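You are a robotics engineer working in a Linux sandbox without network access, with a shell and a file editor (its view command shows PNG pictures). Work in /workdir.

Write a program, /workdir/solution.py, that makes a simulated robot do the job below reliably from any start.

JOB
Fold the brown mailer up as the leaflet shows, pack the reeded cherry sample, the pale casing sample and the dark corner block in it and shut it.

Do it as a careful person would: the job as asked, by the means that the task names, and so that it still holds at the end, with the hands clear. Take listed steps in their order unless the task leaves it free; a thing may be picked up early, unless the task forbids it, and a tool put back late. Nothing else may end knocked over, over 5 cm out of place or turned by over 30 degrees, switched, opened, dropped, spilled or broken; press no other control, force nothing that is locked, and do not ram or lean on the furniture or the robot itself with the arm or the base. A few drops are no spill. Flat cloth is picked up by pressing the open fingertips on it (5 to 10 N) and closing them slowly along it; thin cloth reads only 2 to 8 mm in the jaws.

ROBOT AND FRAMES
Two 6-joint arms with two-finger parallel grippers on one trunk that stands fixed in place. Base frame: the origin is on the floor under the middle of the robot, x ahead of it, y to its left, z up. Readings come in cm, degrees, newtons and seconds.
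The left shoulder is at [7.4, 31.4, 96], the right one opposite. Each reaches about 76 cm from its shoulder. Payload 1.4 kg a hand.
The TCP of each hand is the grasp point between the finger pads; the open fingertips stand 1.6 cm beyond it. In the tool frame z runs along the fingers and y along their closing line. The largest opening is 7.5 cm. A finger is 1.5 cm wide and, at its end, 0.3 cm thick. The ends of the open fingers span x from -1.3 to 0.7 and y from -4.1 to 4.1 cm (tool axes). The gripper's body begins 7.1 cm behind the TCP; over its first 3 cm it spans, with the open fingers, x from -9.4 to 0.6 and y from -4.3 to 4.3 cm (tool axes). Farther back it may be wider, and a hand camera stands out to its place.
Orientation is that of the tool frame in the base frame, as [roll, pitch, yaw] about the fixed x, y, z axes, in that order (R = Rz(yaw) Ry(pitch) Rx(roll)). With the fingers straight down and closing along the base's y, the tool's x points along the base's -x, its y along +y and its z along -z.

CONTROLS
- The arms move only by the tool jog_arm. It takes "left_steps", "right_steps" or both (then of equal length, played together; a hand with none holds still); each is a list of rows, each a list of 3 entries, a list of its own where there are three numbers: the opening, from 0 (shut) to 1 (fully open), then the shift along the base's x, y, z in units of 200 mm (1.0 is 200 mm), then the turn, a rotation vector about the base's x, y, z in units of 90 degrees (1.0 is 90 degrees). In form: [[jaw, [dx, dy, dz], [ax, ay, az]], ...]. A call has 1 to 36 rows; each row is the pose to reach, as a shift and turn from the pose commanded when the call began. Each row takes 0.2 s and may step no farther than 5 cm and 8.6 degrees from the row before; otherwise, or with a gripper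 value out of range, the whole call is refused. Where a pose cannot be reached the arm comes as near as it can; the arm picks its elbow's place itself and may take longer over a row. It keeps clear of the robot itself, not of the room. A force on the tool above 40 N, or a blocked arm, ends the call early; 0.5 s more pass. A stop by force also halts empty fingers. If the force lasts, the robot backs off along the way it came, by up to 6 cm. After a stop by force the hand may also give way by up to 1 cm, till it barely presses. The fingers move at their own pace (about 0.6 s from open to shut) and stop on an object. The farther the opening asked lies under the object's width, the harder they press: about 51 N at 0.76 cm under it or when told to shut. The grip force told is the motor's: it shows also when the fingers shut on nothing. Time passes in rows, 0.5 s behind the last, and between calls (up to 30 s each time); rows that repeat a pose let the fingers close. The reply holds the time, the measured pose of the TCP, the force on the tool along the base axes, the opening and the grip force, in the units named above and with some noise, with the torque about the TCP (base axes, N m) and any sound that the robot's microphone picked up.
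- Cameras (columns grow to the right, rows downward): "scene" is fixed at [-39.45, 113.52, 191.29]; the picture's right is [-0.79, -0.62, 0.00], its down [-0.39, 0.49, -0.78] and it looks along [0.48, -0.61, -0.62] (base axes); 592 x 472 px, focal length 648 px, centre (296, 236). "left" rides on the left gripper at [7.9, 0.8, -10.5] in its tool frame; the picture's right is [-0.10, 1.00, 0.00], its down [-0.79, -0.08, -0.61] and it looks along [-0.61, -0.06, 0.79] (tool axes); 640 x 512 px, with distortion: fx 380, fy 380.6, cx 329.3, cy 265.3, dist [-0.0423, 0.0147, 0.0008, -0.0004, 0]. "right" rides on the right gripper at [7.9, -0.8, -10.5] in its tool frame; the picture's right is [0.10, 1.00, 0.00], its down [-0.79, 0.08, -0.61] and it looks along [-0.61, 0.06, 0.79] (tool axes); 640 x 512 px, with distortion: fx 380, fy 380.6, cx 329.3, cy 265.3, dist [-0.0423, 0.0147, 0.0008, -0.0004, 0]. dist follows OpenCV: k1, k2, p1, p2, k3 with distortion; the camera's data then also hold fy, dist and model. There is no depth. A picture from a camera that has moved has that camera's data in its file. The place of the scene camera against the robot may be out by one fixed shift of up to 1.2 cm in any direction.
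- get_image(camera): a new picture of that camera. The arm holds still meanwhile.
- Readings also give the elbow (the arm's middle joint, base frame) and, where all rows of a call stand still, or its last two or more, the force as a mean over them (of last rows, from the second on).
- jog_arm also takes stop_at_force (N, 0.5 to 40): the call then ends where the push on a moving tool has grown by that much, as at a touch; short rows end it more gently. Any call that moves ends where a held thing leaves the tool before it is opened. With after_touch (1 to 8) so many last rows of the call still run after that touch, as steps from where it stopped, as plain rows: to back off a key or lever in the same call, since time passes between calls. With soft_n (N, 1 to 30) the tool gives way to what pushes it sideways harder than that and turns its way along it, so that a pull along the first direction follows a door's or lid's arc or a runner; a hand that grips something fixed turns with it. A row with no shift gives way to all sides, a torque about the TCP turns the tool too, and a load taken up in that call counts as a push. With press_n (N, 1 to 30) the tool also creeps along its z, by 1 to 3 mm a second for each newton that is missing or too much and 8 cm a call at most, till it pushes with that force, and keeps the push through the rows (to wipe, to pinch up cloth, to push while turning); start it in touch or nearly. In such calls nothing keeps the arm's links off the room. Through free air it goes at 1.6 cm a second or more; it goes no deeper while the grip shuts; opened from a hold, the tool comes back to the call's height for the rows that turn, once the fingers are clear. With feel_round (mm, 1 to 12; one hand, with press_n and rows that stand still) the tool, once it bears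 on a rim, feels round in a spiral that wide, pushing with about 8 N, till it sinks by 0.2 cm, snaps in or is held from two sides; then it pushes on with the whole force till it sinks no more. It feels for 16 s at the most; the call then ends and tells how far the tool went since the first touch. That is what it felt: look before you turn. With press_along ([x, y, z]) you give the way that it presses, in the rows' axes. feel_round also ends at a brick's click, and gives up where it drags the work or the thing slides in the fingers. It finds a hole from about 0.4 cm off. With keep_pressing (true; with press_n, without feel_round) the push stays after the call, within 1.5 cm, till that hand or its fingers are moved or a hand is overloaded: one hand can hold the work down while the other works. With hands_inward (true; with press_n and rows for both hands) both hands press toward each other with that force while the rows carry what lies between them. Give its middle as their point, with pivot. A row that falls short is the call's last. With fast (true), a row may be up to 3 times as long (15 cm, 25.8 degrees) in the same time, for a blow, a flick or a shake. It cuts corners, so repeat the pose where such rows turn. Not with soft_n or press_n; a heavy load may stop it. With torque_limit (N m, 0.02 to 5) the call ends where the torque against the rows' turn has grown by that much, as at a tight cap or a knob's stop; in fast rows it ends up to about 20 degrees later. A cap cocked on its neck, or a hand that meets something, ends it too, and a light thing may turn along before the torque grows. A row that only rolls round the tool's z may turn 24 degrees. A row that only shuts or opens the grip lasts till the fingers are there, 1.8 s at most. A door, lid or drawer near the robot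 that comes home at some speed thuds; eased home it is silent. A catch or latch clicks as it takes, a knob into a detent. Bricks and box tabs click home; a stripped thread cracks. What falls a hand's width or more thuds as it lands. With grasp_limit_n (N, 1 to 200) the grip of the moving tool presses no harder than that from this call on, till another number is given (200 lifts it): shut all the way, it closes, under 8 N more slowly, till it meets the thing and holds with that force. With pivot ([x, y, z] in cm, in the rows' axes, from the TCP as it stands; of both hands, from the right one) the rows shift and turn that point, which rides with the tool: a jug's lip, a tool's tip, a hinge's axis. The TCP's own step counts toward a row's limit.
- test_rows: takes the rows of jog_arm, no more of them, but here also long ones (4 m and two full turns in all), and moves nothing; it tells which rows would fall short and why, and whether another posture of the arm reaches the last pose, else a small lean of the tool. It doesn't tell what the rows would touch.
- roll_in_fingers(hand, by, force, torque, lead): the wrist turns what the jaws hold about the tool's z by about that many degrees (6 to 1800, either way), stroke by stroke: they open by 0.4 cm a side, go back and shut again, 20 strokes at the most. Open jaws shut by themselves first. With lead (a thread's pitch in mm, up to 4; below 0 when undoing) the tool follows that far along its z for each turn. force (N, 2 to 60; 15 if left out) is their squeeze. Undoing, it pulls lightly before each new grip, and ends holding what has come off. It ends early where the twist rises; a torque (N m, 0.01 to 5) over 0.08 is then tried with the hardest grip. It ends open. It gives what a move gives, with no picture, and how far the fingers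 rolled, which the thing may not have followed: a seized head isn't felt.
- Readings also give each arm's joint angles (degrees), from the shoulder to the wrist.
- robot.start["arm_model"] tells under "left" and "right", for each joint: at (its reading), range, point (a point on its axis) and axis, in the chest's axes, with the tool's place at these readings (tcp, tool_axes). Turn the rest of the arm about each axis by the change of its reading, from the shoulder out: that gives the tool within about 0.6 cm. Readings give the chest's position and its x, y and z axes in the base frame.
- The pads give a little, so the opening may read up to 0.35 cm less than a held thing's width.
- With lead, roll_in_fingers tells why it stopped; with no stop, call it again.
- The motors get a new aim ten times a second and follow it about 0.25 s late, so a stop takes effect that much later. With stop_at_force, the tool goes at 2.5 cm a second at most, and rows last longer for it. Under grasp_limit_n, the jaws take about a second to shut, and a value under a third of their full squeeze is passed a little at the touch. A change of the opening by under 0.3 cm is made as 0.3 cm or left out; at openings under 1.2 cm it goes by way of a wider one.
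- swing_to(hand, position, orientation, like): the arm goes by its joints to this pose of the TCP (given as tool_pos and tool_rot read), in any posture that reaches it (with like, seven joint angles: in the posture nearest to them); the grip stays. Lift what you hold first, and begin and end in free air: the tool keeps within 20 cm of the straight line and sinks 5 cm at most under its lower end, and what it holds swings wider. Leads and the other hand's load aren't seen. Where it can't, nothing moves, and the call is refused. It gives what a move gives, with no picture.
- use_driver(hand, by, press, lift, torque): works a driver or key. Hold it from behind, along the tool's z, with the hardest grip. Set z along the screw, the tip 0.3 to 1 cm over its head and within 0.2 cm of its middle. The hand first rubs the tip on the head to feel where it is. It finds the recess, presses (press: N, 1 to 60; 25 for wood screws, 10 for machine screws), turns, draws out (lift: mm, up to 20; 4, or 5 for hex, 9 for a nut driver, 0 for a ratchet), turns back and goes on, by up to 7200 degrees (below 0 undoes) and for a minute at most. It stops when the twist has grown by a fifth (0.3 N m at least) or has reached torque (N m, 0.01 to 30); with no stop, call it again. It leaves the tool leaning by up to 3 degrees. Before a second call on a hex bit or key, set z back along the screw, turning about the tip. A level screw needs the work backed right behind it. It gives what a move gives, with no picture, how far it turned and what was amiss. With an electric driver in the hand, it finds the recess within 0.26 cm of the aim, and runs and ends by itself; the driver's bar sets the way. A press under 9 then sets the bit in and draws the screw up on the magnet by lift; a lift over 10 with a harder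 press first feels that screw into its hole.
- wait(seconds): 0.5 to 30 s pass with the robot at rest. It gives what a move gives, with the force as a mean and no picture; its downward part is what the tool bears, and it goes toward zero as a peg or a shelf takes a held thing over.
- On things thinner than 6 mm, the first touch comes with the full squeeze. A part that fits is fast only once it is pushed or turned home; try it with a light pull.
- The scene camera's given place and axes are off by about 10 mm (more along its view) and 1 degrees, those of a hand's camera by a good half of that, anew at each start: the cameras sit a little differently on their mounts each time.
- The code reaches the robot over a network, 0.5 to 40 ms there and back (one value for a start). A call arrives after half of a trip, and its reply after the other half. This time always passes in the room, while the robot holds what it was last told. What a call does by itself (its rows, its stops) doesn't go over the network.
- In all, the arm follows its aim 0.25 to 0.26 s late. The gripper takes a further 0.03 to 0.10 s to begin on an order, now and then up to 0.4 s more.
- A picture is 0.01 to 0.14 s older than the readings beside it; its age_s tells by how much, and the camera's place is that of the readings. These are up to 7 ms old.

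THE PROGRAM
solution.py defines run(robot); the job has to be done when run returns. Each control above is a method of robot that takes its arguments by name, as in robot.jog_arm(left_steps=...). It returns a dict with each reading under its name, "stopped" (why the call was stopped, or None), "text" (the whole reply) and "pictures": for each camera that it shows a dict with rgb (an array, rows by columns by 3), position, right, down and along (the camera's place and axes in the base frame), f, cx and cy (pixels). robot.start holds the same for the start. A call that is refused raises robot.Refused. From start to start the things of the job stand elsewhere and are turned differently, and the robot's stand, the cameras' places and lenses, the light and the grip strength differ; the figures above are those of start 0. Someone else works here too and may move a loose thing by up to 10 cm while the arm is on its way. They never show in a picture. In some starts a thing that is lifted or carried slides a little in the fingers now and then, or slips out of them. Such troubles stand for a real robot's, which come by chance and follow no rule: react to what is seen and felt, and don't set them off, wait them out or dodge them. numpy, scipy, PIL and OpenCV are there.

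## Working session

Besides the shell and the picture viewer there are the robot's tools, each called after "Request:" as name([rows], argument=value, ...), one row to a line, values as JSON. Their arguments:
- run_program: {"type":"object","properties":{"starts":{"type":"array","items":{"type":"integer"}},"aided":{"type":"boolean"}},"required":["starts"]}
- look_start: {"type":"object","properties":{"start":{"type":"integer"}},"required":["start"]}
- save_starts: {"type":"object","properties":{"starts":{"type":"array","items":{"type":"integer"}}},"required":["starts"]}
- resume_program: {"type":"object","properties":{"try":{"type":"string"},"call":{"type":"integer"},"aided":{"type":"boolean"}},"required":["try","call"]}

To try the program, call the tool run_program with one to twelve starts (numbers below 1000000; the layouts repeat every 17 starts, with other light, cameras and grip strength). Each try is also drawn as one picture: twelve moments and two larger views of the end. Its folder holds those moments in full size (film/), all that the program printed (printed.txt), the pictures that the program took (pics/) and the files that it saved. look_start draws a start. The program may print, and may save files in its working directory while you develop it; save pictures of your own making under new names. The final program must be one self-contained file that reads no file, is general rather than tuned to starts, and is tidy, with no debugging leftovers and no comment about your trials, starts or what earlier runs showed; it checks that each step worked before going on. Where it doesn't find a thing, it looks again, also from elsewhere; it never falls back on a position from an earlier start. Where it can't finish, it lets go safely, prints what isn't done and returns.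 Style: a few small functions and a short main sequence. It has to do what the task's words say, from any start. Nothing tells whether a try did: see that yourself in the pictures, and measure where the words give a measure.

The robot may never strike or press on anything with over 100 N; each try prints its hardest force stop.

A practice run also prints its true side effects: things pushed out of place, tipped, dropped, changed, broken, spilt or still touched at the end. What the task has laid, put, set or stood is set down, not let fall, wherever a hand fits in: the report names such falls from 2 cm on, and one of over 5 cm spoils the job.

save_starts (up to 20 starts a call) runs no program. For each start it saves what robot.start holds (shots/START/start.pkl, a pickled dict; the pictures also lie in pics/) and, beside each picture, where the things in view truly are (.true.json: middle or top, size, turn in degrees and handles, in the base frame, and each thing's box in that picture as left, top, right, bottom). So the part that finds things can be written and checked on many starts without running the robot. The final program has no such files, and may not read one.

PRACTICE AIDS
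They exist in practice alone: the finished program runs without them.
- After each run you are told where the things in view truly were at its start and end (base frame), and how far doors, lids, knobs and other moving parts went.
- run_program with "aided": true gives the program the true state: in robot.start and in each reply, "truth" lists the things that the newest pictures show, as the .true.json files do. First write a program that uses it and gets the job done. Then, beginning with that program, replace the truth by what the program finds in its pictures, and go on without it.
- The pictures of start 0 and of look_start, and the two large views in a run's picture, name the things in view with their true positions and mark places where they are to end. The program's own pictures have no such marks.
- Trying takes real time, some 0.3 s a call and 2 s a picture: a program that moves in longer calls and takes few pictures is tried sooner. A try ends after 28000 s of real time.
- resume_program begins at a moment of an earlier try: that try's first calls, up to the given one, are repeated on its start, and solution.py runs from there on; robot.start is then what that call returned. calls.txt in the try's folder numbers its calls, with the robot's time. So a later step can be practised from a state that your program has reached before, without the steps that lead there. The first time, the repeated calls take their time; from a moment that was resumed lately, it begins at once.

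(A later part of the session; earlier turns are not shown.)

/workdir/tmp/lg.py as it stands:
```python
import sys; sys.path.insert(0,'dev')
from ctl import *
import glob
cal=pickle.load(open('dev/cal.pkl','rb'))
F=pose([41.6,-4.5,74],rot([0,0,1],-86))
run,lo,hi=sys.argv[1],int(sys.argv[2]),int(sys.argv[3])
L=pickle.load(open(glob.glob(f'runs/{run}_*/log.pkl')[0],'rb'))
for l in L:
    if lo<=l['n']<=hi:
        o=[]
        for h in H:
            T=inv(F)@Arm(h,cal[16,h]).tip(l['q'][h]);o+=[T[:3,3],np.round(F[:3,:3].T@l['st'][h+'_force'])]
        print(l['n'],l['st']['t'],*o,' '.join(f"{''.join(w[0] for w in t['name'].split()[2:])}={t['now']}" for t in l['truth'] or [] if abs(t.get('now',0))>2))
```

```bash
cd /workdir; cat src/b_eye.py; cat dev/drv.py dev/sol_drive.py
```

```text
# ---------------------------------------------------------------- the mailer's shape

def both_halves(half):
    return half + [(-x, y) for x, y in half[::-1]]


# Each panel of the flat blank: the panel it hangs on, the way it points, and its outline, which
# begins on its crease. x runs along the box, y from the front wall toward the lid.
PANELS = {
    'base': (None, Y, both_halves([(9.83, -5.65), (9.83, 5.65)])),
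    'front': ('base', -Y, both_halves([(9.5, -5.65), (9.5, -11.95), (1.05, -11.95), (.7, -11.15), (0, -10.9)])),
    'back': ('base', Y, both_halves([(9.5, 5.65), (9.5, 11.97)])),
    'lid': ('back', Y, both_halves([(8.7, 11.97), (8.7, 22.93)])),
    'tuck': ('lid', Y, both_halves([(8.2, 22.93), (8.2, 26.5), (7.93, 27.5), (7.2, 28.23), (6.2, 28.5)])),
}
EAR = [(9.5, 5.9), (14.35, 5.9), (14.75, 6.4), (14.75, 10.1), (12.3, 11.6), (9.5, 11.75)]
SIDE_PANELS = {
    'front ear': ('front', [(x, -y) for x, y in EAR]),
    'back ear': ('back', EAR),
    'wing': ('lid', [(8.7, 12.1), (9.5, 12.4), (11, 13.1), (12.1, 14), (13, 15.1), (14.15, 17), (14.15, 20.4),
                     (8.7, 22.15)]),
    'outer': ('base', [(9.83, -5.78), (16.12, -5.78), (16.12, 5.78), (9.83, 5.78)]),
    'top': ('outer', [(16.12, -5.35), (16.82, -5.35), (16.82, 5.35), (16.12, 5.35)]),
    'inner': ('top', [(16.82, -5.35), (23, -5.05), (23, -4), (23.25, -3.9), (23.25, -2), (23, -1.9), (23, 1.9),
                      (23.25, 2), (23.25, 3.9), (23, 4), (23, 5.05), (16.82, 5.35)]),
}
PANELS.update({
    f'{hand} {name}': (parent if parent in PANELS else f'{hand} {parent}', -SIGN[hand] * X,
                       [(-SIGN[hand] * x, y) for x, y in corners])
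    for hand in HANDS for name, (parent, corners) in SIDE_PANELS.items()})
BOARD = .3
CORNERS = [np.c_[corners, np.full(len(corners), BOARD / 2)] for _, _, corners in PANELS.values()]


def rim_points(spacing=.5):
    """Points round all panels: their panel's number, their place and their edge's direction."""
    points = []
    for number, corners in enumerate(CORNERS):
        for a, b in zip(corners, np.roll(corners, -1, 0)):
            count = int(norm(b - a) / spacing)
            points += [(number, a + (b - a) * (k + .5) / count, unit(b - a)) for k in range(count)]
    return map(np.array, zip(*points))


RIM_PANEL, RIM_PLACE, RIM_ALONG = rim_points()


class Mailer(namedtuple('Mailer', 'T folds root', defaults=({}, 'base'))):
    """The mailer: the pose of the blank's frame, its creases' angles and the panel that lies flat."""

    def folded(self, folds, **changes):
        return self._replace(folds={**self.folds, **folds}, **changes)

    def frames(self):
        frames = {None: np.eye(4)}
        for (name, (parent, way, _)), corners in zip(PANELS.items(), CORNERS):
            angle = self.folds.get(name)
            frames[name] = frames[parent] @ hinged(corners[0], np.cross(way, Z), angle) if angle else frames[parent]
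        return self.T @ inv(frames[self.root]) @ np.array([frames[name] for name in PANELS])

    def rim(self, chosen, points=RIM_PLACE, weight=1):
        frames = self.frames()[RIM_PANEL[chosen]]
        return np.einsum('nij,nj->ni', frames[:, :3, :3], points[chosen]) + weight * frames[:, :3, 3]


# ---------------------------------------------------------------- the samples

Kind = namedtuple('Kind', 'length width hue slot')  # slot: its place along the box
KINDS = {'reeded cherry sample': Kind(7.5, 4.4, 1.74, -5.35),
         'pale casing sample': Kind(7.5, 4.4, .55, 5.35),
         'dark corner block': Kind(4.6, 4.6, 1.34, 0)}
THICKNESS = 1.8
Sample = namedtuple('Sample', 'place heading')


def grid(step, z):
    """Points over the part of the table that is within reach, as an image."""
    return np.stack(np.broadcast_arrays(np.arange(15, 78, step), np.arange(-72, 72, step)[:, None], z), -1)


# ---------------------------------------------------------------- pictures

def camera_pose(data):
    return pose(data['position'] - TABLE_HEIGHT * Z, np.column_stack([data['right'], data['down'], data['along']]))


class Picture:
    """A picture with its camera's pose. `light` is the brightness against the table's. `hue` is 0 on the
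    green table and about 1 on card; `warmth` is the same, but fades in the shade and is nan on the dark hands."""

    def __init__(self, data, T):
        self.T = T
        self.focal, self.centre = vec(data['f'], data.get('fy', data['f'])), vec(data['cx'], data['cy'])
        self.distortion = np.array(data.get('dist', np.zeros(5)), float)
        rgb = cv2.GaussianBlur(data['rgb'].astype(np.float32), (0, 0), .8)
        coarse = cv2.blur(rgb, (7, 7))[::4, ::4].reshape(-1, 3)
        coarse = coarse[coarse.sum(1) > 150]
        hue = coarse[:, 0] / coarse[:, 1]
        red, green, _ = (rgb / np.median(coarse[hue < 1.06 * np.percentile(hue, 4)], 0)).transpose(2, 0, 1)
        self.hue, self.light = 7 * (red - green) / (red + green + .02), (red + green) / 2
        warmth = 7 * (red - green) / (red + green + .5)
        self.warmth = np.where((self.light > .3) | (warmth > .75), warmth, np.nan)

    @property
    def eye(self):
        return self.T[:3, 3]

    def pixels(self, points, T=None):
        p = apply(inv(self.T if T is None else T), points)
        x, y = np.moveaxis(np.clip(p[..., :2] / np.maximum(p[..., 2:], 1), -2.5, 2.5), -1, 0)
        k1, k2, p1, p2, k3 = self.distortion
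        r = x * x + y * y
        scale = 1 + r * (k1 + r * (k2 + r * k3))
        bent = x * scale + 2 * p1 * x * y + p2 * (r + 2 * x * x), y * scale + p1 * (r + 2 * y * y) + 2 * p2 * x * y
        return np.stack(bent, -1) * self.focal + self.centre

    def at(self, image, points):
        """The image's values where it shows the points; nan outside of it."""
        return map_coordinates(image, np.moveaxis(self.pixels(points), -1, 0)[::-1], order=1, cval=np.nan)

    def silhouette(self, mailer):
        """The rim points on the mailer's silhouette: numbers, places and directions outward."""
        def spot(places):
            return np.clip(self.pixels(places).round() + 600, 0, 1799).astype(np.int32)

        canvas = np.zeros((1800, 1800), np.uint8)
        for frame, corners in zip(mailer.frames(), CORNERS):
            outline = np.linspace(corners, np.roll(corners, -1, 0), 4, False, axis=1).reshape(-1, 3)
            cv2.fillPoly(canvas, [spot(apply(frame, outline))], 1)
        numbers = np.arange(len(RIM_PANEL))
        points = mailer.rim(numbers)
        across = unit(np.cross(mailer.rim(numbers, RIM_ALONG, 0), points - self.eye))
        ahead, behind = (canvas[tuple(spot(points + s * across).T[::-1])].astype(int) for s in (.5, -.5))
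        keep = ahead != behind
        return numbers[keep], points[keep], (across * (behind - ahead)[:, None])[keep]

    def edges(self, mailer, reach):
        """Where card gives way to table near the silhouette: the rim points' numbers, the planes
        (point, normal) in which they are seen, and how many could have been seen."""
        numbers, points, outward = self.silhouette(mailer)
        offsets = np.arange(-reach - .4, reach + .41, .05)
        warmth = self.at(self.warmth, points[:, None] + offsets[:, None] * outward[:, None])
        fall = -gaussian_filter1d(np.minimum(warmth, 1.2), 2, order=1, truncate=3)[:, 8:-8]
        best = np.argmax(np.nan_to_num(fall) * np.exp(-.5 * (offsets[8:-8] / reach) ** 2), 1)
        each = np.arange(len(points))
        found = (fall[each, best] > .06) & (warmth[each, best + 14] < .5)
        thickness = BOARD / 2 * abs((mailer.frames()[RIM_PANEL[numbers], :3, 2] * outward).sum(1))
        seen = points + (offsets[best + 8] - thickness)[:, None] * outward
        return numbers[found], seen[found], outward[found], np.isfinite(fall[:, fall.shape[1] // 2]).sum()

    def search(self, mailer, shift, turn, step):
        """The mailer moved over the table, within these bounds, to where it fits best."""
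        _, points, outward = self.silhouette(mailer)
        ray = points - self.eye
        outward = unit(outward - ray * outward[:, 2:] / ray[:, 2:]) * step * .8
        pairs = np.stack([points - outward, points + outward])[:, ::len(points) // 110 + 1]
        card = np.clip(2 * self.warmth - 1, -1, 1)
        grid = np.arange(-shift, shift + .01, step)
        shifts, best = vec(*itertools.product(grid, grid, [0])), []
        for angle in np.arange(-turn, turn + .01, 3 * step):
            T = hinged(mailer.T[:3, 3], Z, angle)
            inside, outside = np.nan_to_num(self.at(card, apply(T, pairs)[:, None] + shifts[:, None]))
            score = (inside - outside).sum(1)
            best.append((score.max(), pose(shifts[score.argmax()]) @ T))
        return mailer._replace(T=max(best, key=lambda entry: entry[0])[1] @ mailer.T)

    def fit(self, mailer, creases=(), free=(0, 1, 5), reaches=(2, 1, .5, .3)):
        """Fits the pose and the given creases to the edges; also gives the share that fits."""
        def changed(v):
            motion = np.zeros(6)
            motion[list(free)] = v[:len(free)]
            folds = {name: mailer.folds.get(name, 0) + 10 * by for name, by in zip(creases, v[len(free):])}
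            return mailer.folded(folds, T=mailer.T @ twist(motion * [1, 1, 1, 4, 4, 4]))

        def misses(v):
            return np.r_[((changed(v).rim(numbers) - seen) * outward).sum(1), .15 * reach * v]

        v = np.zeros(len(free) + len(creases))
        for reach in reaches:
            numbers, seen, outward, visible = self.edges(changed(v), reach)
            v = least_squares(misses, v, loss='cauchy', f_scale=reach / 4, xtol=1e-3, ftol=1e-4).x
        return changed(v), (abs(misses(v)[:len(numbers)]) < .2).sum() / max(visible, 40)

    def scan(self, mailer, crease):
        """The fold of a flap at which its edges fall best on edges in the picture."""
        flat, bent = (mailer.folded({crease: angle}).rim(slice(None)) for angle in (0, 50))
        moving = np.flatnonzero(norm(bent - flat, axis=1) > .8)
        angles, scores = np.arange(-70, 121, 2), []
        for trial in (mailer.folded({crease: angle}) for angle in angles):
            points = trial.rim(moving)
            rays = unit(points - self.eye)
            across = unit(np.cross(trial.rim(moving, RIM_ALONG, 0), rays))
            light, hue = (self.at(image, points + vec(-.3, 0, .3)[:, None, None] * across)
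                          for image in (self.light, self.hue))
            contrast = np.minimum(np.ptp(np.log(light + .05), 0) + .4 * np.ptp(hue, 0), .6) * (hue.max(0) > .7)
            facing = abs((trial.frames()[RIM_PANEL[moving], :3, 2] * rays).sum(1))
            scores.append(np.nansum(contrast * np.clip(facing * 3, .5, 1)))
        return angles[gaussian_filter1d(scores, 1).argmax()]

    def fingertip(self, guess):
        """The pixel of the dark finger's end near the guess, or None."""
        left, top = guess.round().astype(int) - (36, 28)
        light = self.light[top:top + 66, left:left + 72]
        dark = (light < (np.percentile(light[-8:], 12) + np.percentile(light[:12], 30)) / 2).astype(np.uint8)
        _, labels = cv2.connectedComponents(cv2.morphologyEx(dark, cv2.MORPH_OPEN, np.ones((3, 3))))
        finger = labels == np.bincount(labels[-1], labels[-1] > 0).argmax()
        row = finger.any(1).argmax()
        if not 4 <= row < 54 or not 10 <= (column := int(np.flatnonzero(finger[row + 2]).mean())) < 61:
            return None
        patch = light[row - 3:row + 8, column - 10:column + 11]
        ground, tip = np.median(patch[0]), np.median(patch[7:, 9:12])
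        cover = np.clip((ground - patch) / max(ground - tip, .3), 0, 1)
        cover[cover < .12] = 0
        if cover[0].sum() > 1.5 or not 4 < cover[7].sum() < 17:
            return None
        return vec(left + column - 10 + cover[3:7].sum(0) @ np.arange(21) / cover[3:7].sum(),
                   top + row + 3.5 - cover[:7, 8:13].mean(1).sum())

    def bare(self, points):
        return (abs(self.at(self.warmth, points)) < .2) & (self.at(self.light, points) > .4)

    def blobs(self, mask, z):
        """The mask's patches of about a sample's size, on the plane z: their points and those round them."""
        points = grid(.15, z)
        image = (self.at(mask.astype(np.float32), points) > .5).astype(np.uint8)
        image = cv2.morphologyEx(cv2.medianBlur(image, 5), cv2.MORPH_OPEN, np.ones((7, 7)))
        count, labels, stats, _ = cv2.connectedComponentsWithStats(image)
        for blob in (labels == k for k in range(1, count) if 600 < stats[k, 4] < 3200):
            yield points[blob], points[cv2.dilate(blob.astype(np.uint8), np.ones((13, 13))) > blob]

    def samples(self):
        """The samples that lie in full view on the table, each with its misfit."""
        _, labels = cv2.connectedComponents(cv2.erode((self.light < .3).astype(np.uint8), np.ones((5, 5))))
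        clear = cv2.dilate((np.isin(labels, labels[-1]) & (labels > 0)).astype(np.uint8), np.ones((11, 11))) == 0
        bright = (self.light > 1.4) & (self.hue < .75)
        for mask, lowest, doubt in ((self.hue > .3) | bright, 0, 0), (self.hue > 1.15, .3, .3), (bright, 1.2, .4):
            for inside, ring in self.blobs(mask & clear, (lowest + THICKNESS) / 2):
                hue, table = np.median(self.at(self.hue, inside)), self.bare(ring).mean()
                place, sides, angle = cv2.minAreaRect(inside[:, :2].astype(np.float32))
                slant = (place - self.eye[:2]) / self.eye[2] * (THICKNESS - lowest)
                sides = sides - abs(slant @ rot(Z, angle)[:2, :2])
                for name, kind in KINDS.items():
                    misfit = (doubt + norm(np.sort(sides) - (kind.width, kind.length))
                              + 3 * max(0, abs(hue - kind.hue) - .2) + 4 * max(0, .45 - table))
                    if misfit < 1.5:
                        yield misfit, name, Sample(vec(*place), angle + 90 * sides.argmax())
"""dev wrapper: runs steps of dev/main.py, logs truth against estimates, writes checkpoints"""
import sys,pickle,time,traceback,os,re
sys.path.insert(0,'/workdir/dev')
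import main as M
from main import *
np.set_printoptions(precision=1,suppress=True,linewidth=250)
class Spy:
    def __init__(s,robot,n=0,truth=None):
        s.r=robot;s.n=n;s.truth=truth or {};s.fresh={};s.log=[];s.Refused=robot.Refused;s.start=robot.start;s.t=0;s.f=open('log.txt','w');s.job=None;s.take('start',{},robot.start)
    def say(s,*a): print(f'#{s.n} t{s.t:.0f}',*a,file=s.f,flush=True)
    def take(s,name,kw,r):
        s.t=r.get('t',s.t);s.last=r
        if 'truth' in r: s.fresh={t['name'].replace('brown mailer ',''):t for t in r['truth']};s.truth.update(s.fresh)
        if r.get('heard'): s.say('HEARD',r['heard'])
        if r.get('stopped'): s.say('STOPPED',r['stopped'])
        s.log.append(dict(n=s.n,name=name,kw=kw,r={k:v for k,v in r.items() if k not in('pictures','arm_model')},goal={h:(a.tip(a.goal),a.point,a.push,a.errors) for h,a in s.job.arms.items()} if s.job else None))
        if name=='get_image':
            c=kw['camera'];d=r['pictures'][c];a=s.job.arms.get(c);s.log[-1].update(data={k:v for k,v in d.items() if k!='rgb'})
            if a and c+'_tool_pos' in r: a.read(r)
            s.log[-1]['T']=a.camera(a.q) if a else camera_pose(d)
    def __getattr__(s,name):
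        def call(**kw):
            s.n+=1
            try: r=getattr(s.r,name)(**kw)
            except s.r.Refused as e: s.say('REFUSED',e);raise
            s.take(name,kw,r);return r
        return call
    def angles(s): return ' '.join(f"{''.join(w[0] for w in k.split())}={t['now']:.0f}" for k,t in sorted(s.fresh.items()) if 'now' in t and abs(t['now'])>1.5)
    def where(s):
        t=s.fresh.get('brown mailer');return f"box{t['centre']} y{t['yaw']:.0f} t{t['tilt']}" if t else 'box?'
def estimate(m):
    F=m.frames()[0];return f"est{F[:3,3]} y{bearing(F[:,0]):.1f} "+' '.join(f"{''.join(w[0] for w in k.split())}={v:.0f}" for k,v in m.folds.items())
def drive(robot,steps,resume=None,patch=None):
    t0=time.time()
    if resume:
        job,n,truth=pickle.load(open(f'/workdir/runs/{resume}.pkl','rb'));spy=job.robot=Spy(robot,n,truth)
    else: spy=Spy(robot);job=Job(spy)
    spy.job=job;shares=[];fits=[]
    def hook(owner,name,after):
        f=getattr(owner,name)
        def g(*a,**k):
            try: r=f(*a,**k)
            except Trouble as e: spy.say('  trouble in',name,e);raise
            after(a,r);return r
        setattr(owner,name,g)
    def fitted(a,r): shares.append(round(r[1],2));fits.append((spy.n,a[0].T,a[1],a[2:],r))
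    hook(Picture,'fit',fitted)
    def seen(a,r): spy.say('see',a[1],a[2:],(np.array(shares)*100).round(),'\n     ',estimate(job.mailer),'\n     ',spy.where(),spy.angles());shares.clear()
    hook(Job,'see',seen)
    hook(Picture,'scan',lambda a,r:spy.say('scan',a[2],r))
    hook(M,'let_go',lambda a,r:spy.say('let_go',a[1]))
    hook(Rig,'move',lambda a,r:0)
    def cal(a,r):
        spy.say('cal',r,np.array(shares)*100,'tips',len(a[2]),estimate(job.mailer),spy.where());shares.clear()
        for h,arm in job.arms.items(): spy.say('   ',h,arm.errors)
    hook(M,'fit_errors',cal)
    def noted(a,r): spy.say('samples',[f"{n.split()[0]} {s.place} e{s.place-spy.truth[n]['centre'][:2]} {wrap(s.heading-spy.truth[n]['yaw']-90,90):.0f}" if n in spy.truth else n for n,s in r.items()])
    hook(Job,'note_samples',noted)
    for n in('pick_up','parking_place','pull_closer'): hook(M,n,lambda a,r,n=n:spy.say(n,a[1],r))
    for n in getattr(M,'TRACE',TRACE):
        if hasattr(M,n): hook(M,n,lambda a,r,n=n:spy.say('done',n,r if isinstance(r,(bool,float,np.bool_)) else '',[round(x.opening,2) for x in job.arms.values()]))
    if patch: patch(job,spy)
    try:
        for name,f in steps:
            f(job);spy.say('STEP',name,f'real {time.time()-t0:.0f}');print(name,spy.n,end='; ')
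            job.robot=None;pickle.dump((job,spy.n,spy.truth),open(name+'.pkl','wb'));job.robot=spy
    except Exception as e:
        print('FAIL',spy.n,repr(e)[:300]);spy.say(traceback.format_exc())
    print(f'real {time.time()-t0:.0f} sim {spy.t:.0f}');pickle.dump((spy.log,fits),open('log.pkl','wb'))
TRACE='lift_edge pinch_base flip_base overfold_back straighten_back lock_inner_wall place_in_box lies_in_box take_lid crease_tuck shut_lid'.split()
def steps(first=None,last=None):
    S=[(n,getattr(M,n)) for n in 'survey make_room fold_back_wall fold_front_wall fold_right_side fold_left_side pack_samples fold_wings close_box'.split()];N=[n for n,_ in S]
    return S[N.index(first) if first else 0:N.index(last)+1 if last else None]
import sys; sys.path.insert(0,'/workdir/dev')
from drv import *
def run(robot): drive(robot,steps())
```

```bash
cd /workdir; cat dev/tl.py; cat dev/rl.py | head -50
```

```text
"""tl.py RUN:START hand lo hi : per call tip in side frame, miss, force and true crease angles"""
from rl import *
R=Run(sys.argv[1]);h=sys.argv[2];start=pickle.load(open('/workdir/shots/16/start.pkl','rb'));a=Arm(h,start);S=Side(h,STATION)
keys=sys.argv[5].split(',') if len(sys.argv)>5 else None
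for e in R.log:
    r=e['r']
    if int(sys.argv[3])<=e['n']<=int(sys.argv[4]) and h+'_tool_pos' in r:
        G,pt,push,a.errors=e['goal'][h];a.read(r);T=a.tip(a.q);d=difference(G@pose(pt),T@pose(pt));t=R.truth(e['n']);b=t.get('brown mailer');F=S.frame[:3,:3]
        A={''.join(w[0] for w in k.split()):v['now'] for k,v in sorted(t.items()) if 'now' in v}
        print(e['n'],e['name'][:4] if e['name']!='jog_arm' else len(e['kw'].get(h+'_steps',[])),S.local(apply(T,pt)),'e',d[0]@F,'F',np.round(r[h+'_force']@F).astype(int),'o%.1f'%r[h+'_opening'],(f"{S.local(b['centre'])[:2]} {b['yaw']:.0f} t{b['tilt']}" if b else ''),' '.join(f'{k}={v:.0f}' for k,v in A.items() if (k in keys if keys else abs(v)>2)),(r.get('stopped') or '')[:30],r.get('heard') or '')
"""offline access to a run made with drv.py"""
import sys,glob,pickle,json,os;sys.path.insert(0,'/workdir/dev')
from main import *
np.set_printoptions(precision=1,suppress=True,linewidth=250)
def folder(r):
    r=str(r).split(':');return sorted(glob.glob('/workdir/runs/%03d_%s'%(int(r[0]),'start'+r[1] if len(r)>1 else '*')))[0]
class Run:
    def __init__(s,r):
        s.d=folder(r);s.log,s.fits=pickle.load(open(s.d+'/log.pkl','rb'));s.by={e['n']:e for e in s.log}
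        ns=[e['n'] for e in s.log if e['name']=='get_image'];fs=sorted(glob.glob(s.d+'/pics/*.png'),key=lambda f:int(os.path.basename(f).split('_')[0]))
        s.files=dict(zip(ns,fs[len(fs)-len(ns):]))
    def picture(s,n):
        e=s.by[n];d=dict(e['data'],rgb=cv2.imread(s.files[n])[...,::-1]) ;return Picture(d,e['T'])
    def truth(s,n): return {t['name'].replace('brown mailer ',''):t for t in s.by[n]['r'].get('truth',[])}
def tile(ims,cols,sc):
    T=[]
    for name,im in ims:
        k=min(640/im.shape[1],512/im.shape[0],1);im=cv2.resize(im,None,fx=k,fy=k,interpolation=cv2.INTER_AREA) if k<1 else im
        c=np.zeros((512,640,3),np.uint8);c[:im.shape[0],:im.shape[1]]=im;c=cv2.resize(c,None,fx=sc,fy=sc,interpolation=cv2.INTER_AREA if sc<1 else cv2.INTER_CUBIC)
        cv2.putText(c,str(name),(4,16),0,.55,(0,255,255),2);T.append(c)
    while len(T)%cols: T.append(T[0]*0)
    cv2.imwrite('/workdir/tmp/m.png',np.vstack([np.hstack(T[i:i+cols]) for i in range(0,len(T),cols)]))
def overlay(p,im,m,col=(255,0,255)):
    im=im.copy()
    for x,y in p.pixels(p.silhouette(m)[1]): cv2.circle(im,(int(round(x)),int(round(y))),1,col,-1)
    return im
if __name__=='__main__':  # rl.py COLS SCALE RUN:START items [RUN:START items]...   item: n, lo-hi, fN; suffix o = overlay of last fit
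    ims=[]
    for a in sys.argv[3:]:
        if ':' in a: R=Run(a);continue
        if a[0]=='f': ims+=[(a,cv2.imread(f)) for f in glob.glob(R.d+'/film/%02d_*.png'%int(a[1:]))];continue
        o=a.endswith('o');lo,hi=(list(map(int,a.rstrip('o').split('-')))*2)[:2]
        for n,f in R.files.items():
            if lo<=n<=hi:
                im=cv2.imread(f);F=[x for x in R.fits if x[0]==n]
                if o and F: p=R.picture(n);p.T=F[-1][1];im=overlay(p,im,max(F,key=lambda x:x[4][1])[4][0])
                ims.append((f'{os.path.basename(R.d)[-7:]} {n}',im))
    tile(ims,int(sys.argv[1]),float(sys.argv[2]));print(len(ims))
```

```bash
cd /workdir; python dev/lg.py 94:1 500 600 | tail -30; python dev/tl.py 94:1 right 525 560 bw,l,tf
```

```text
500 l 75 42.9,0.2 -88.2 | 43.2,0.1,74.1 -89 t0 l=0/- | rwt=84
500 scan left wing 84
502 STEP fold_wings real 1283
504 l 68 42.7,0. -89.0 | 43.2,0.1,74.1 -89 t0 l=0/- | liw=98 lwt=81 rwt=84
510 r 59/60 42.9,0.1 -88.7 | 43.0,0.1,74.1 -88 t0 l=-0/- t=1/- | liw=98 lwt=81
531 r 60/58/56/61 42.9,0.3 -86.7 | 43.2,0.4,74.1 -86 t0 l=-1/- t=60/59 | liw=98 lwt=82
531 done crease_tuck True [0.0, 0.0]
562 r 68/69/57/57/66 41.3,-0.1 -89.3 | 41.6,0.0,74.1 -89 t0 l=86/92 | liw=98 lwt=82
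562 done shut_lid True [0.0, 0.0]
564 STEP close_box real 1459
525 2 [ 3.2  6.  17.6] e [-0.1 -0.   0.6] F [ 2 -3  4] o0.2 [-0.4  0.2] -87 t6 bw=90 l=-7 tf=99  
526 2 [ 3.2  6.  17.5] e [-0.1  0.   0.5] F [ 2 -4  5] o0.2 [-0.4  0.3] -87 t6 bw=90 l=-7 tf=99  
527 wait [ 3.2  6.1 17.5] e [-0.1  0.   0.5] F [ 1 -4  4] o0.2 [-0.4  0.2] -87 t7 bw=90 l=-6 tf=100  
528 13 [ 8.4 -0.1 21.2] e [-0.   0.7  0.1] F [-2  3 -2] o3.0 [-0.4  0.2] -86 t0 bw=90 l=-0 tf=59  
529 13 [19.1 -1.2 24.7] e [ 0.1  0.5 -0.3] F [ 0 -6 -2] o6.0 [-0.4  0.2] -86 t0 bw=90 l=-0 tf=59  
530 8 [22.8 -6.1 17.8] e [ 0.2  0.4 -0.2] F [0 0 2] o0.0 [-0.4  0.2] -86 t0 bw=90 l=-0 tf=59  
532 15 [10.6  1.9 23.7] e [-0.   0.3 -0.3] F [ 1 -6 -3] o6.0 [-0.4  0.2] -86 t0 bw=90 l=-0 tf=59  
533 6 [ 1.7  3.9 19.9] e [ 0.2  0.5 -0.5] F [-2  6  2] o6.0 [-0.4  0.2] -86 t0 bw=90 l=-0 tf=59  
534 2 [ 1.5  3.5 20.5] e [-0.   0.2  0.2] F [-4  8  2] o6.0 [-0.4  0.2] -86 t0 bw=90 l=-0 tf=59  
535 9 [ 1.4  2.1 17.3] e [-0.2  0.3  0.9] F [ 3 -8  3] o6.0 [-0.4  0.2] -86 t0 bw=91 l=9 tf=82  
536 2 [ 1.4  1.8 17. ] e [-0.2  0.   0.7] F [0 4 7] o6.0 [-0.4  0.2] -86 t0 bw=91 l=11 tf=87  
537 2 [ 1.3  1.7 17. ] e [-0.2 -0.1  0.6] F [0 2 8] o6.0 [-0.4  0.2] -86 t0 bw=91 l=11 tf=88  
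538 2 [ 1.6  1.4 16.4] e [ 0.1 -0.4  0.1] F [0 0 5] o6.0 [-0.4  0.2] -86 t0 bw=91 l=6 tf=100  
539 2 [ 1.6  1.4 15.7] e [-0.  -0.4 -0.6] F [ 3 -6  3] o6.0 [-0.4  0.2] -86 t0 bw=91 l=4 tf=112  
540 3 [ 1.5  1.4 15.2] e [-0.1 -0.3 -1.1] F [-1  6  3] o3.7 [-0.4  0.2] -86 t0 bw=90 l=5 tf=121  
541 7 [ 1.7 -0.8 13.9] e [-0.1  0.2 -0.7] F [-3  5  3] o3.7 [-0.4  0.2] -86 t0 bw=91 l=18 tf=120  
542 2 [ 1.8 -0.7 13.9] e [ 0.   0.2 -0.7] F [0 2 0] o3.7 [-0.4  0.2] -86 t0 bw=91 l=18 tf=120  
543 2 [ 1.8 -1.1 14.1] e [ 0.1 -0.2 -0.5] F [-1  1 -2] o3.7 [-0.2 -0.3] -87 t0 bw=91 l=16 tf=122  
544 2 [ 2.  -1.1 14.1] e [ 0.3 -0.1 -0.5] F [-1  1  0] o3.7 [-0.2 -0.5] -87 t0 bw=91 l=16 tf=121  
545 2 [ 1.9 -1.3 14.3] e [ 0.2 -0.4 -0.3] F [-1  3  0] o3.7 [-0.1 -0.6] -87 t0 bw=91 l=15 tf=121  
546 8 [ 2.2 -2.7 12.7] e [0.3 0.6 0.9] F [0 3 4] o3.7 [ 0.2 -0.9] -88 t0 bw=91 l=24 tf=126  
547 2 [ 2.1 -2.9 12.4] e [0.3 0.5 0.6] F [ 2 -1  4] o3.7 [ 0.2 -0.9] -88 t0 bw=91 l=26 tf=127  
548 2 [ 2.1 -3.1 11.9] e [0.2 0.2 0.1] F [ 4 -3  4] o3.7 [ 0.2 -0.9] -88 t0 bw=91 l=29 tf=129  
549 2 [ 2.1 -3.1 11.9] e [0.2 0.2 0. ] F [ 3 -1  4] o3.7 [ 0.2 -0.9] -88 t0 bw=91 l=29 tf=129  
550 2 [ 2.1 -3.2 11.8] e [ 0.2  0.2 -0.1] F [ 4 -1  5] o3.7 [ 0.2 -0.9] -88 t0 bw=91 l=30 tf=128  
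551 5 [ 2.1 -4.2 10. ] e [0.1 0.  0.1] F [2 0 7] o3.7 [ 0.2 -0.9] -88 t0 bw=91 l=43 tf=129  
552 3 [ 2.  -4.7  8.3] e [ 0.1 -0.1 -0.1] F [2 0 5] o4.0 [ 0.1 -0.8] -88 t0 bw=91 l=54 tf=128  
553 3 [ 2.  -4.9  7. ] e [ 0.1 -0.1  0. ] F [0 1 6] o4.0 [-0.  -0.7] -88 t0 bw=91 l=63 tf=127  
554 13 [ 1.7 -2.   9.4] e [-0.2  0.3  0.1] F [-1  4  3] o6.0 [-0.  -1.1] -88 t0 bw=91 l=65 tf=105  
555 2 [ 1.8 -2.3  9.3] e [-0.  0.  0.] F [-2  3  3] o6.0 [ 0.1 -1.3] -88 t0 bw=91 l=66 tf=105  
556 7 [ 2.6 -4.   6.1] e [ 0.7 -1.2 -0.6] F [ 4 -1 19] o6.0 [ 0.4 -1.8] -89 t0 l=92 tf=88  
557 2 [ 2.3 -3.5  6.1] e [ 0.4 -0.8 -0.5] F [ 5 -5 16] o6.0 [ 0.1 -1.5] -89 t0 l=92 tf=88  
558 2 [ 2.1 -3.5  6.1] e [ 0.3 -0.7 -0.5] F [ 4 -2 16] o6.0 [-0.  -1.4] -89 t0 l=92 tf=88  
559 wait [ 2.1 -3.5  6.1] e [ 0.3 -0.7 -0.5] F [ 4 -3 15] o6.0 [-0.  -1.4] -89 t0 l=92 tf=88  
560 7 [ 2.  -1.2 13.5] e [ 0.2  0.4 -0.3] F [ 1 -3 -2] o6.0 [-0.  -1.4] -89 t0 bw=91 l=92 tf=88  
```

```bash
cd /workdir; python dev/tl.py 94:17 right 493 530 bw,l,tf; echo; python dev/tl.py 94:2 right 470 510 bw,l,tf
```

```text
494 15 [10.4  1.6 23.8] e [ 0.1 -0.  -0.2] F [ 1 -3  0] o6.0 [-0.9  0. ] -87 t0 bw=90 l=-1 tf=58  
495 6 [ 1.4  3.6 20. ] e [ 0.3  0.  -0.4] F [-2  6  2] o6.0 [-0.9 -0.1] -87 t0 bw=90 l=-1 tf=58  
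496 2 [ 1.1  3.5 20.3] e [-0.1 -0.  -0.1] F [-1  5  1] o6.0 [-0.9 -0.1] -87 t0 bw=90 l=-1 tf=58  
497 9 [ 0.9  2.1 17.3] e [-0.3  0.1  1. ] F [ 3 -6  3] o6.0 [-0.9 -0.1] -87 t0 bw=91 l=10 tf=84  
498 2 [ 0.9  2.  17.1] e [-0.3 -0.   0.7] F [ 2 -5  4] o6.0 [-0.9 -0.1] -87 t0 bw=91 l=10 tf=90  
499 2 [ 0.9  2.  17. ] e [-0.3 -0.   0.7] F [0 0 6] o6.0 [-0.9 -0.1] -87 t0 bw=91 l=10 tf=91  
500 2 [ 1.   1.9 16.8] e [-0.2 -0.1  0.4] F [ 0 -3  6] o6.0 [-0.9 -0.1] -87 t0 bw=91 l=11 tf=95  
501 2 [ 1.   1.7 16.4] e [-0.2 -0.3  0. ] F [ 1 -6  5] o6.0 [-0.9 -0.1] -87 t0 bw=91 l=12 tf=103  
502 3 [ 0.8  1.6 16.2] e [-0.4 -0.3 -0.1] F [-1  4  6] o3.7 [-0.9 -0.1] -87 t0 bw=91 l=12 tf=110  
503 7 [ 1.2 -2.3 13.6] e [-0.1 -1.6 -1. ] F [-2  4  4] o3.7 [-0.9 -0.1] -87 t0 bw=91 l=38 tf=102  
504 2 [ 1.6 -1.8 13.6] e [ 0.3 -1.1 -1. ] F [ 0 -4  2] o3.7 [-0.8  0.6] -83 t0 bw=91 l=38 tf=97  
505 2 [ 1.6 -1.4 14. ] e [ 0.2 -0.7 -0.6] F [ 0 -2  2] o3.7 [-0.8  0.6] -83 t0 bw=91 l=36 tf=96  
506 2 [ 1.5 -1.1 14.4] e [ 0.2 -0.4 -0.2] F [ 0 -1  2] o3.7 [-0.8  0.6] -83 t0 bw=91 l=33 tf=96  
507 2 [ 1.5 -0.8 14.6] e [ 0.2 -0.1  0. ] F [ 0 -3  2] o3.7 [-0.8  0.6] -83 t0 bw=91 l=31 tf=96  
508 8 [ 1.7 -2.8 12. ] e [0.2 0.3 0.1] F [-1  1  4] o3.7 [-0.8  0.7] -82 t0 bw=91 l=48 tf=100  
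509 2 [ 1.7 -2.9 11.7] e [ 0.3  0.2 -0.1] F [ 2 -4  4] o3.7 [-0.8  0.9] -80 t0 bw=91 l=45 tf=99  
510 2 [ 1.6 -2.9 11.8] e [ 0.2  0.2 -0. ] F [0 0 2] o3.7 [-0.8  0.9] -80 t0 bw=91 l=45 tf=99  
511 2 [ 1.6 -2.9 11.8] e [ 0.2  0.2 -0. ] F [ 0 -1  1] o3.7 [-0.8  0.9] -80 t0 bw=91 l=45 tf=99  
512 2 [ 1.6 -2.9 11.8] e [ 0.1  0.2 -0. ] F [ 1 -1  1] o3.7 [-0.8  0.9] -80 t0 bw=91 l=45 tf=99  
513 5 [ 1.7 -3.6  9.8] e [ 0.2  0.4 -0. ] F [ 1 -2  6] o3.7 [-0.9  1. ] -80 t0 bw=91 l=55 tf=100  
514 2 [ 1.7 -3.7  9.9] e [0.2 0.3 0. ] F [-1  2  2] o3.7 [-0.9  1. ] -80 t0 bw=91 l=55 tf=100  
515 2 [ 1.6 -3.8  9.8] e [ 0.2  0.2 -0. ] F [0 1 0] o3.7 [-0.9  1. ] -80 t0 bw=91 l=56 tf=99  
516 2 [ 1.6 -3.8  9.8] e [ 0.1  0.2 -0. ] F [ 1  0 -1] o3.7 [-0.9  1. ] -80 t0 bw=91 l=56 tf=99  
517 2 [ 1.6 -3.8  9.8] e [ 0.1  0.2 -0. ] F [ 1  0 -1] o3.7 [-0.9  1. ] -80 t0 bw=91 l=56 tf=99  
518 3 [ 1.7 -4.5  8.1] e [ 0.2 -0.1 -0.4] F [ 1 -1  4] o4.0 [-1.  1.] -80 t0 bw=91 l=66 tf=91  
519 2 [ 1.7 -4.5  8.1] e [ 0.2 -0.1 -0.3] F [0 2 0] o4.0 [-1.  1.] -80 t0 bw=91 l=66 tf=91  
520 2 [ 1.6 -4.5  8.3] e [ 0.1 -0.1 -0.2] F [ 2 -1 -1] o4.0 [-1.  1.] -80 t0 bw=91 l=65 tf=90  
521 2 [ 1.6 -4.5  8.3] e [ 0.1 -0.1 -0.1] F [1 0 0] o4.0 [-1.  1.] -79 t0 bw=91 l=65 tf=90  
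522 3 [ 1.6 -4.7  6.7] e [ 0.1 -0.1 -0.2] F [ 1 -1  4] o4.0 [-1.2  1.1] -79 t0 bw=91 l=73 tf=87  
523 2 [ 1.6 -4.7  6.8] e [ 0.1 -0.1 -0.1] F [0 1 0] o4.0 [-1.2  1.1] -79 t0 bw=91 l=73 tf=87  
524 13 [ 0.9 -1.1 10.1] e [-0.5  1.   0.8] F [-2  3  1] o6.0 [-1.2  1. ] -78 t0 bw=91 l=67 tf=61  
525 2 [ 1.  -1.4  9.9] e [-0.4  0.7  0.6] F [1 0 2] o6.0 [-1.2  0.8] -79 t0 bw=91 l=69 tf=61  
526 2 [ 1.1 -1.8  9.5] e [-0.3  0.3  0.2] F [0 0 2] o6.0 [-1.1  0.6] -79 t0 bw=91 l=71 tf=61  
527 2 [ 1.3 -2.   9.4] e [-0.1  0.1  0.1] F [ 0  0 -1] o6.0 [-1.1  0.6] -79 t0 bw=91 l=73 tf=61  
528 7 [ 1.5 -2.8  6.9] e [ 0.1 -0.2  0.2] F [ 4 -2 16] o6.0 [-1.4  0.8] -79 t0 bw=91 l=87 tf=41  
529 2 [ 1.5 -2.8  6.9] e [ 0.1 -0.2  0.2] F [ 5 -4 16] o6.0 [-1.4  0.8] -79 t0 bw=91 l=87 tf=39  
530 2 [ 1.5 -2.6  6.9] e [ 0.1 -0.1  0.2] F [ 5 -6 16] o6.0 [-1.4  0.9] -79 t0 bw=91 l=87 tf=38  

471 15 [10.7  1.3 23.9] e [ 0.1 -0.1 -0.1] F [ 1 -3  0] o6.0 [-0.4 -0.1] -86 t0 bw=90 l=-1 tf=59  
472 6 [ 1.8  3.  20. ] e [ 0.3  0.1 -0.4] F [-1  8  1] o6.0 [-0.4 -0.1] -86 t0 bw=90 l=-1 tf=59  
473 2 [ 1.5  3.  20.4] e [-0.1  0.1  0. ] F [ 0 -1 -2] o6.0 [-0.4 -0.1] -86 t0 bw=90 l=-1 tf=59  
474 9 [ 1.5  1.4 17.2] e [-0.1 -0.   0.9] F [ 3 -7  3] o6.0 [-0.4 -0.1] -86 t0 bw=91 l=9 tf=90  
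475 2 [ 1.5  1.5 16.9] e [-0.2  0.1  0.6] F [ 1 -5  4] o6.0 [-0.4 -0.1] -86 t0 bw=91 l=9 tf=97  
476 2 [ 1.5  1.  16.1] e [-0.1 -0.4 -0.2] F [ 1 -4  4] o6.0 [-0.4 -0.1] -86 t0 bw=91 l=5 tf=110  
477 2 [ 1.5  1.2 16.3] e [-0.1 -0.2 -0. ] F [-1  4  3] o6.0 [-0.4 -0.1] -86 t0 bw=91 l=3 tf=109  
478 3 [ 1.4  1.5 16.1] e [-0.3  0.2 -0.2] F [-2  6  4] o3.7 [-0.4 -0.1] -85 t0 bw=90 l=2 tf=114  
479 7 [ 1.5 -0.9 14.8] e [-0.3  0.4  0.2] F [0 5 4] o3.7 [-0.4 -0.1] -85 t0 bw=91 l=15 tf=114  
480 2 [ 1.6 -0.9 14.8] e [-0.3  0.4  0.2] F [-1  3  4] o3.7 [-0.4 -0.1] -85 t0 bw=91 l=16 tf=114  
481 2 [ 1.6 -1.1 14.7] e [-0.2  0.2  0.1] F [-1  2  4] o3.7 [-0.4 -0.1] -85 t0 bw=91 l=17 tf=113  
482 2 [ 1.7 -1.  14.7] e [-0.1  0.3  0.1] F [ 0 -2  3] o3.7 [-0.4 -0.1] -85 t0 bw=91 l=17 tf=113  
483 2 [ 1.6 -1.2 14.7] e [-0.2  0.1  0.1] F [0 0 5] o3.7 [-0.4 -0.1] -85 t0 bw=91 l=17 tf=112  
484 8 [ 2.1 -4.3 11.6] e [ 0.1 -0.6 -0.2] F [-1  1  4] o3.7 [-0.4 -0.1] -85 t0 bw=91 l=44 tf=103  
485 2 [ 2.2 -4.4 11.4] e [ 0.2 -0.7 -0.5] F [-2  0  3] o3.7 [-0.3  0. ] -85 t0 bw=91 l=46 tf=102  
486 2 [ 2.2 -4.4 11.3] e [ 0.2 -0.7 -0.6] F [ 1 -5  4] o3.7 [-0.3  0. ] -85 t0 bw=91 l=47 tf=102  
487 2 [ 2.3 -4.2 11.4] e [ 0.3 -0.5 -0.5] F [-1 -2  1] o3.7 [-0.3  0.1] -85 t0 bw=91 l=46 tf=103  
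488 2 [ 2.3 -4.1 11.5] e [ 0.3 -0.4 -0.3] F [-2 -1  2] o3.7 [-0.3  0.1] -85 t0 bw=91 l=46 tf=103  
489 5 [ 2.6 -4.4  9.4] e [ 0.5  0.2 -0.4] F [-1  1  4] o3.7 [-0.1  0.7] -81 t0 bw=91 l=57 tf=102  
490 2 [ 2.5 -4.5  9.4] e [ 0.4  0.1 -0.4] F [0 0 2] o3.7 [-0.1  0.7] -81 t0 bw=91 l=58 tf=102  
491 2 [ 2.5 -4.5  9.5] e [ 0.4  0.1 -0.4] F [0 2 1] o3.7 [-0.1  0.7] -81 t0 bw=91 l=58 tf=102  
492 2 [ 2.5 -4.5  9.5] e [ 0.4  0.1 -0.4] F [-1  2  0] o3.7 [-0.1  0.7] -81 t0 bw=91 l=58 tf=102  
493 2 [ 2.5 -4.6  9.5] e [ 0.4  0.  -0.4] F [0 1 1] o3.7 [-0.1  0.7] -81 t0 bw=91 l=58 tf=101  
494 3 [ 2.5 -5.1  8. ] e [ 0.4 -0.2 -0.4] F [ 1 -2  4] o4.1 [-0.2  0.7] -80 t0 bw=91 l=66 tf=94  
495 2 [ 2.4 -5.1  8.1] e [ 0.3 -0.1 -0.4] F [ 2 -2  0] o4.0 [-0.2  0.7] -80 t0 bw=91 l=66 tf=94  
496 2 [ 2.3 -5.1  8.2] e [ 0.2 -0.1 -0.2] F [ 0  0 -1] o4.0 [-0.4  0.8] -79 t0 bw=91 l=65 tf=93  
497 2 [ 2.1 -5.   8.4] e [ 0. -0. -0.] F [ 2 -1 -3] o4.0 [-0.5  0.9] -78 t0 bw=91 l=64 tf=92  
498 3 [ 2.2 -5.1  7. ] e [ 0.1  0.  -0. ] F [1 0 2] o4.1 [-0.6  1. ] -78 t0 bw=91 l=72 tf=90  
499 13 [ 1.7 -1.8  9.9] e [-0.2  0.8  0.6] F [-2  4  1] o6.0 [-0.6  0.9] -78 t0 bw=91 l=69 tf=66  
500 2 [ 1.7 -2.2  9.7] e [-0.2  0.5  0.4] F [0 2 4] o6.0 [-0.6  0.7] -78 t0 bw=91 l=70 tf=66  
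501 2 [ 1.9 -2.5  9.3] e [-0.   0.2 -0. ] F [-1 -1  3] o6.0 [-0.6  0.6] -78 t0 bw=91 l=74 tf=66  
502 7 [ 2.2 -3.4  7. ] e [ 0.3 -0.2  0.4] F [ 4 -4 16] o6.0 [-0.8  0.8] -78 t0 bw=91 l=87 tf=45  
503 2 [ 1.8 -3.1  7. ] e [-0.2  0.   0.4] F [ 5 -6 15] o6.0 [-1.2  1. ] -76 t0 bw=91 l=87 tf=43  
504 2 [ 1.7 -2.9  6.9] e [-0.3  0.3  0.3] F [ 0 -2 13] o6.0 [-1.2  1. ] -76 t0 bw=91 l=87 tf=41  
505 wait [ 1.6 -2.7  6.9] e [-0.4  0.4  0.2] F [ 1 -2 12] o6.0 [-1.2  1. ] -76 t0 bw=91 l=87 tf=41  
506 7 [ 1.9 -2.  13.7] e [ 0.  -0.  -0.1] F [-1 -1 -2] o6.0 [-1.2  1. ] -76 t0 bw=91 l=54 tf=53  
507 15 [22.8 -5.9 17.7] e [ 0.  -0.1 -0.3] F [-1  0 -1] o0.0 [-1.2  1. ] -76 t0 bw=91 l=54 tf=53  
509 15 [ 9.5  4.  23.8] e [ 0.  -0.1 -0.2] F [ 2 -7 -3] o6.0 [-1.2  0.9] -76 t0 bw=91 l=54 tf=53  
510 7 [ 2.5 -5.9 12.2] e [ 0. -0.  0.] F [0 0 2] o6.0 [-1.2  0.9] -76 t0 bw=91 l=54 tf=53  
```

```bash
cd /workdir; for r in 93:7 91:5 90:6 87:14; do echo $r; python dev/lg.py $r | grep -E "crease_tuck|shut_lid"; done; ls runs/094_start17/ runs/094_start17/film; head -c 3000 runs/094_start17/printed.txt
```

```text
93:7
574 done crease_tuck True [0.0, 0.0]
604 done shut_lid True [0.0, 0.0]
91:5
476 done crease_tuck True [0.0, 0.0]
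515 done shut_lid True [0.0, 0.0]
90:6
452 done crease_tuck True [0.0, 0.0]
494 done shut_lid True [0.0, 0.0]
87:14
457 done crease_tuck  [0.0, 3.0]
495 done shut_lid  [0.0, 5.97]
runs/094_start17/:
calls.txt
film
film.png
fold_back_wall.pkl
fold_front_wall.pkl
fold_left_side.pkl
fold_right_side.pkl
fold_wings.pkl
log.pkl
log.txt
make_room.pkl
pack_samples.pkl
pics
printed.txt
solution.py
survey.pkl

runs/094_start17/film:
00_0s.png
01_41s.png
02_78s.png
03_114s.png
04_163s.png
05_229s.png
06_372s.png
07_529s.png
08_692s.png
09_810s.png
10_948s.png
11_1060s.png
survey 32; make_room 120; fold_back_wall 186; fold_front_wall 196; fold_right_side 290; fold_left_side 365; pack_samples 423; fold_wings 465; FAIL 589 Trouble('the lid does not stay shut')
real 1535 sim 1060
```

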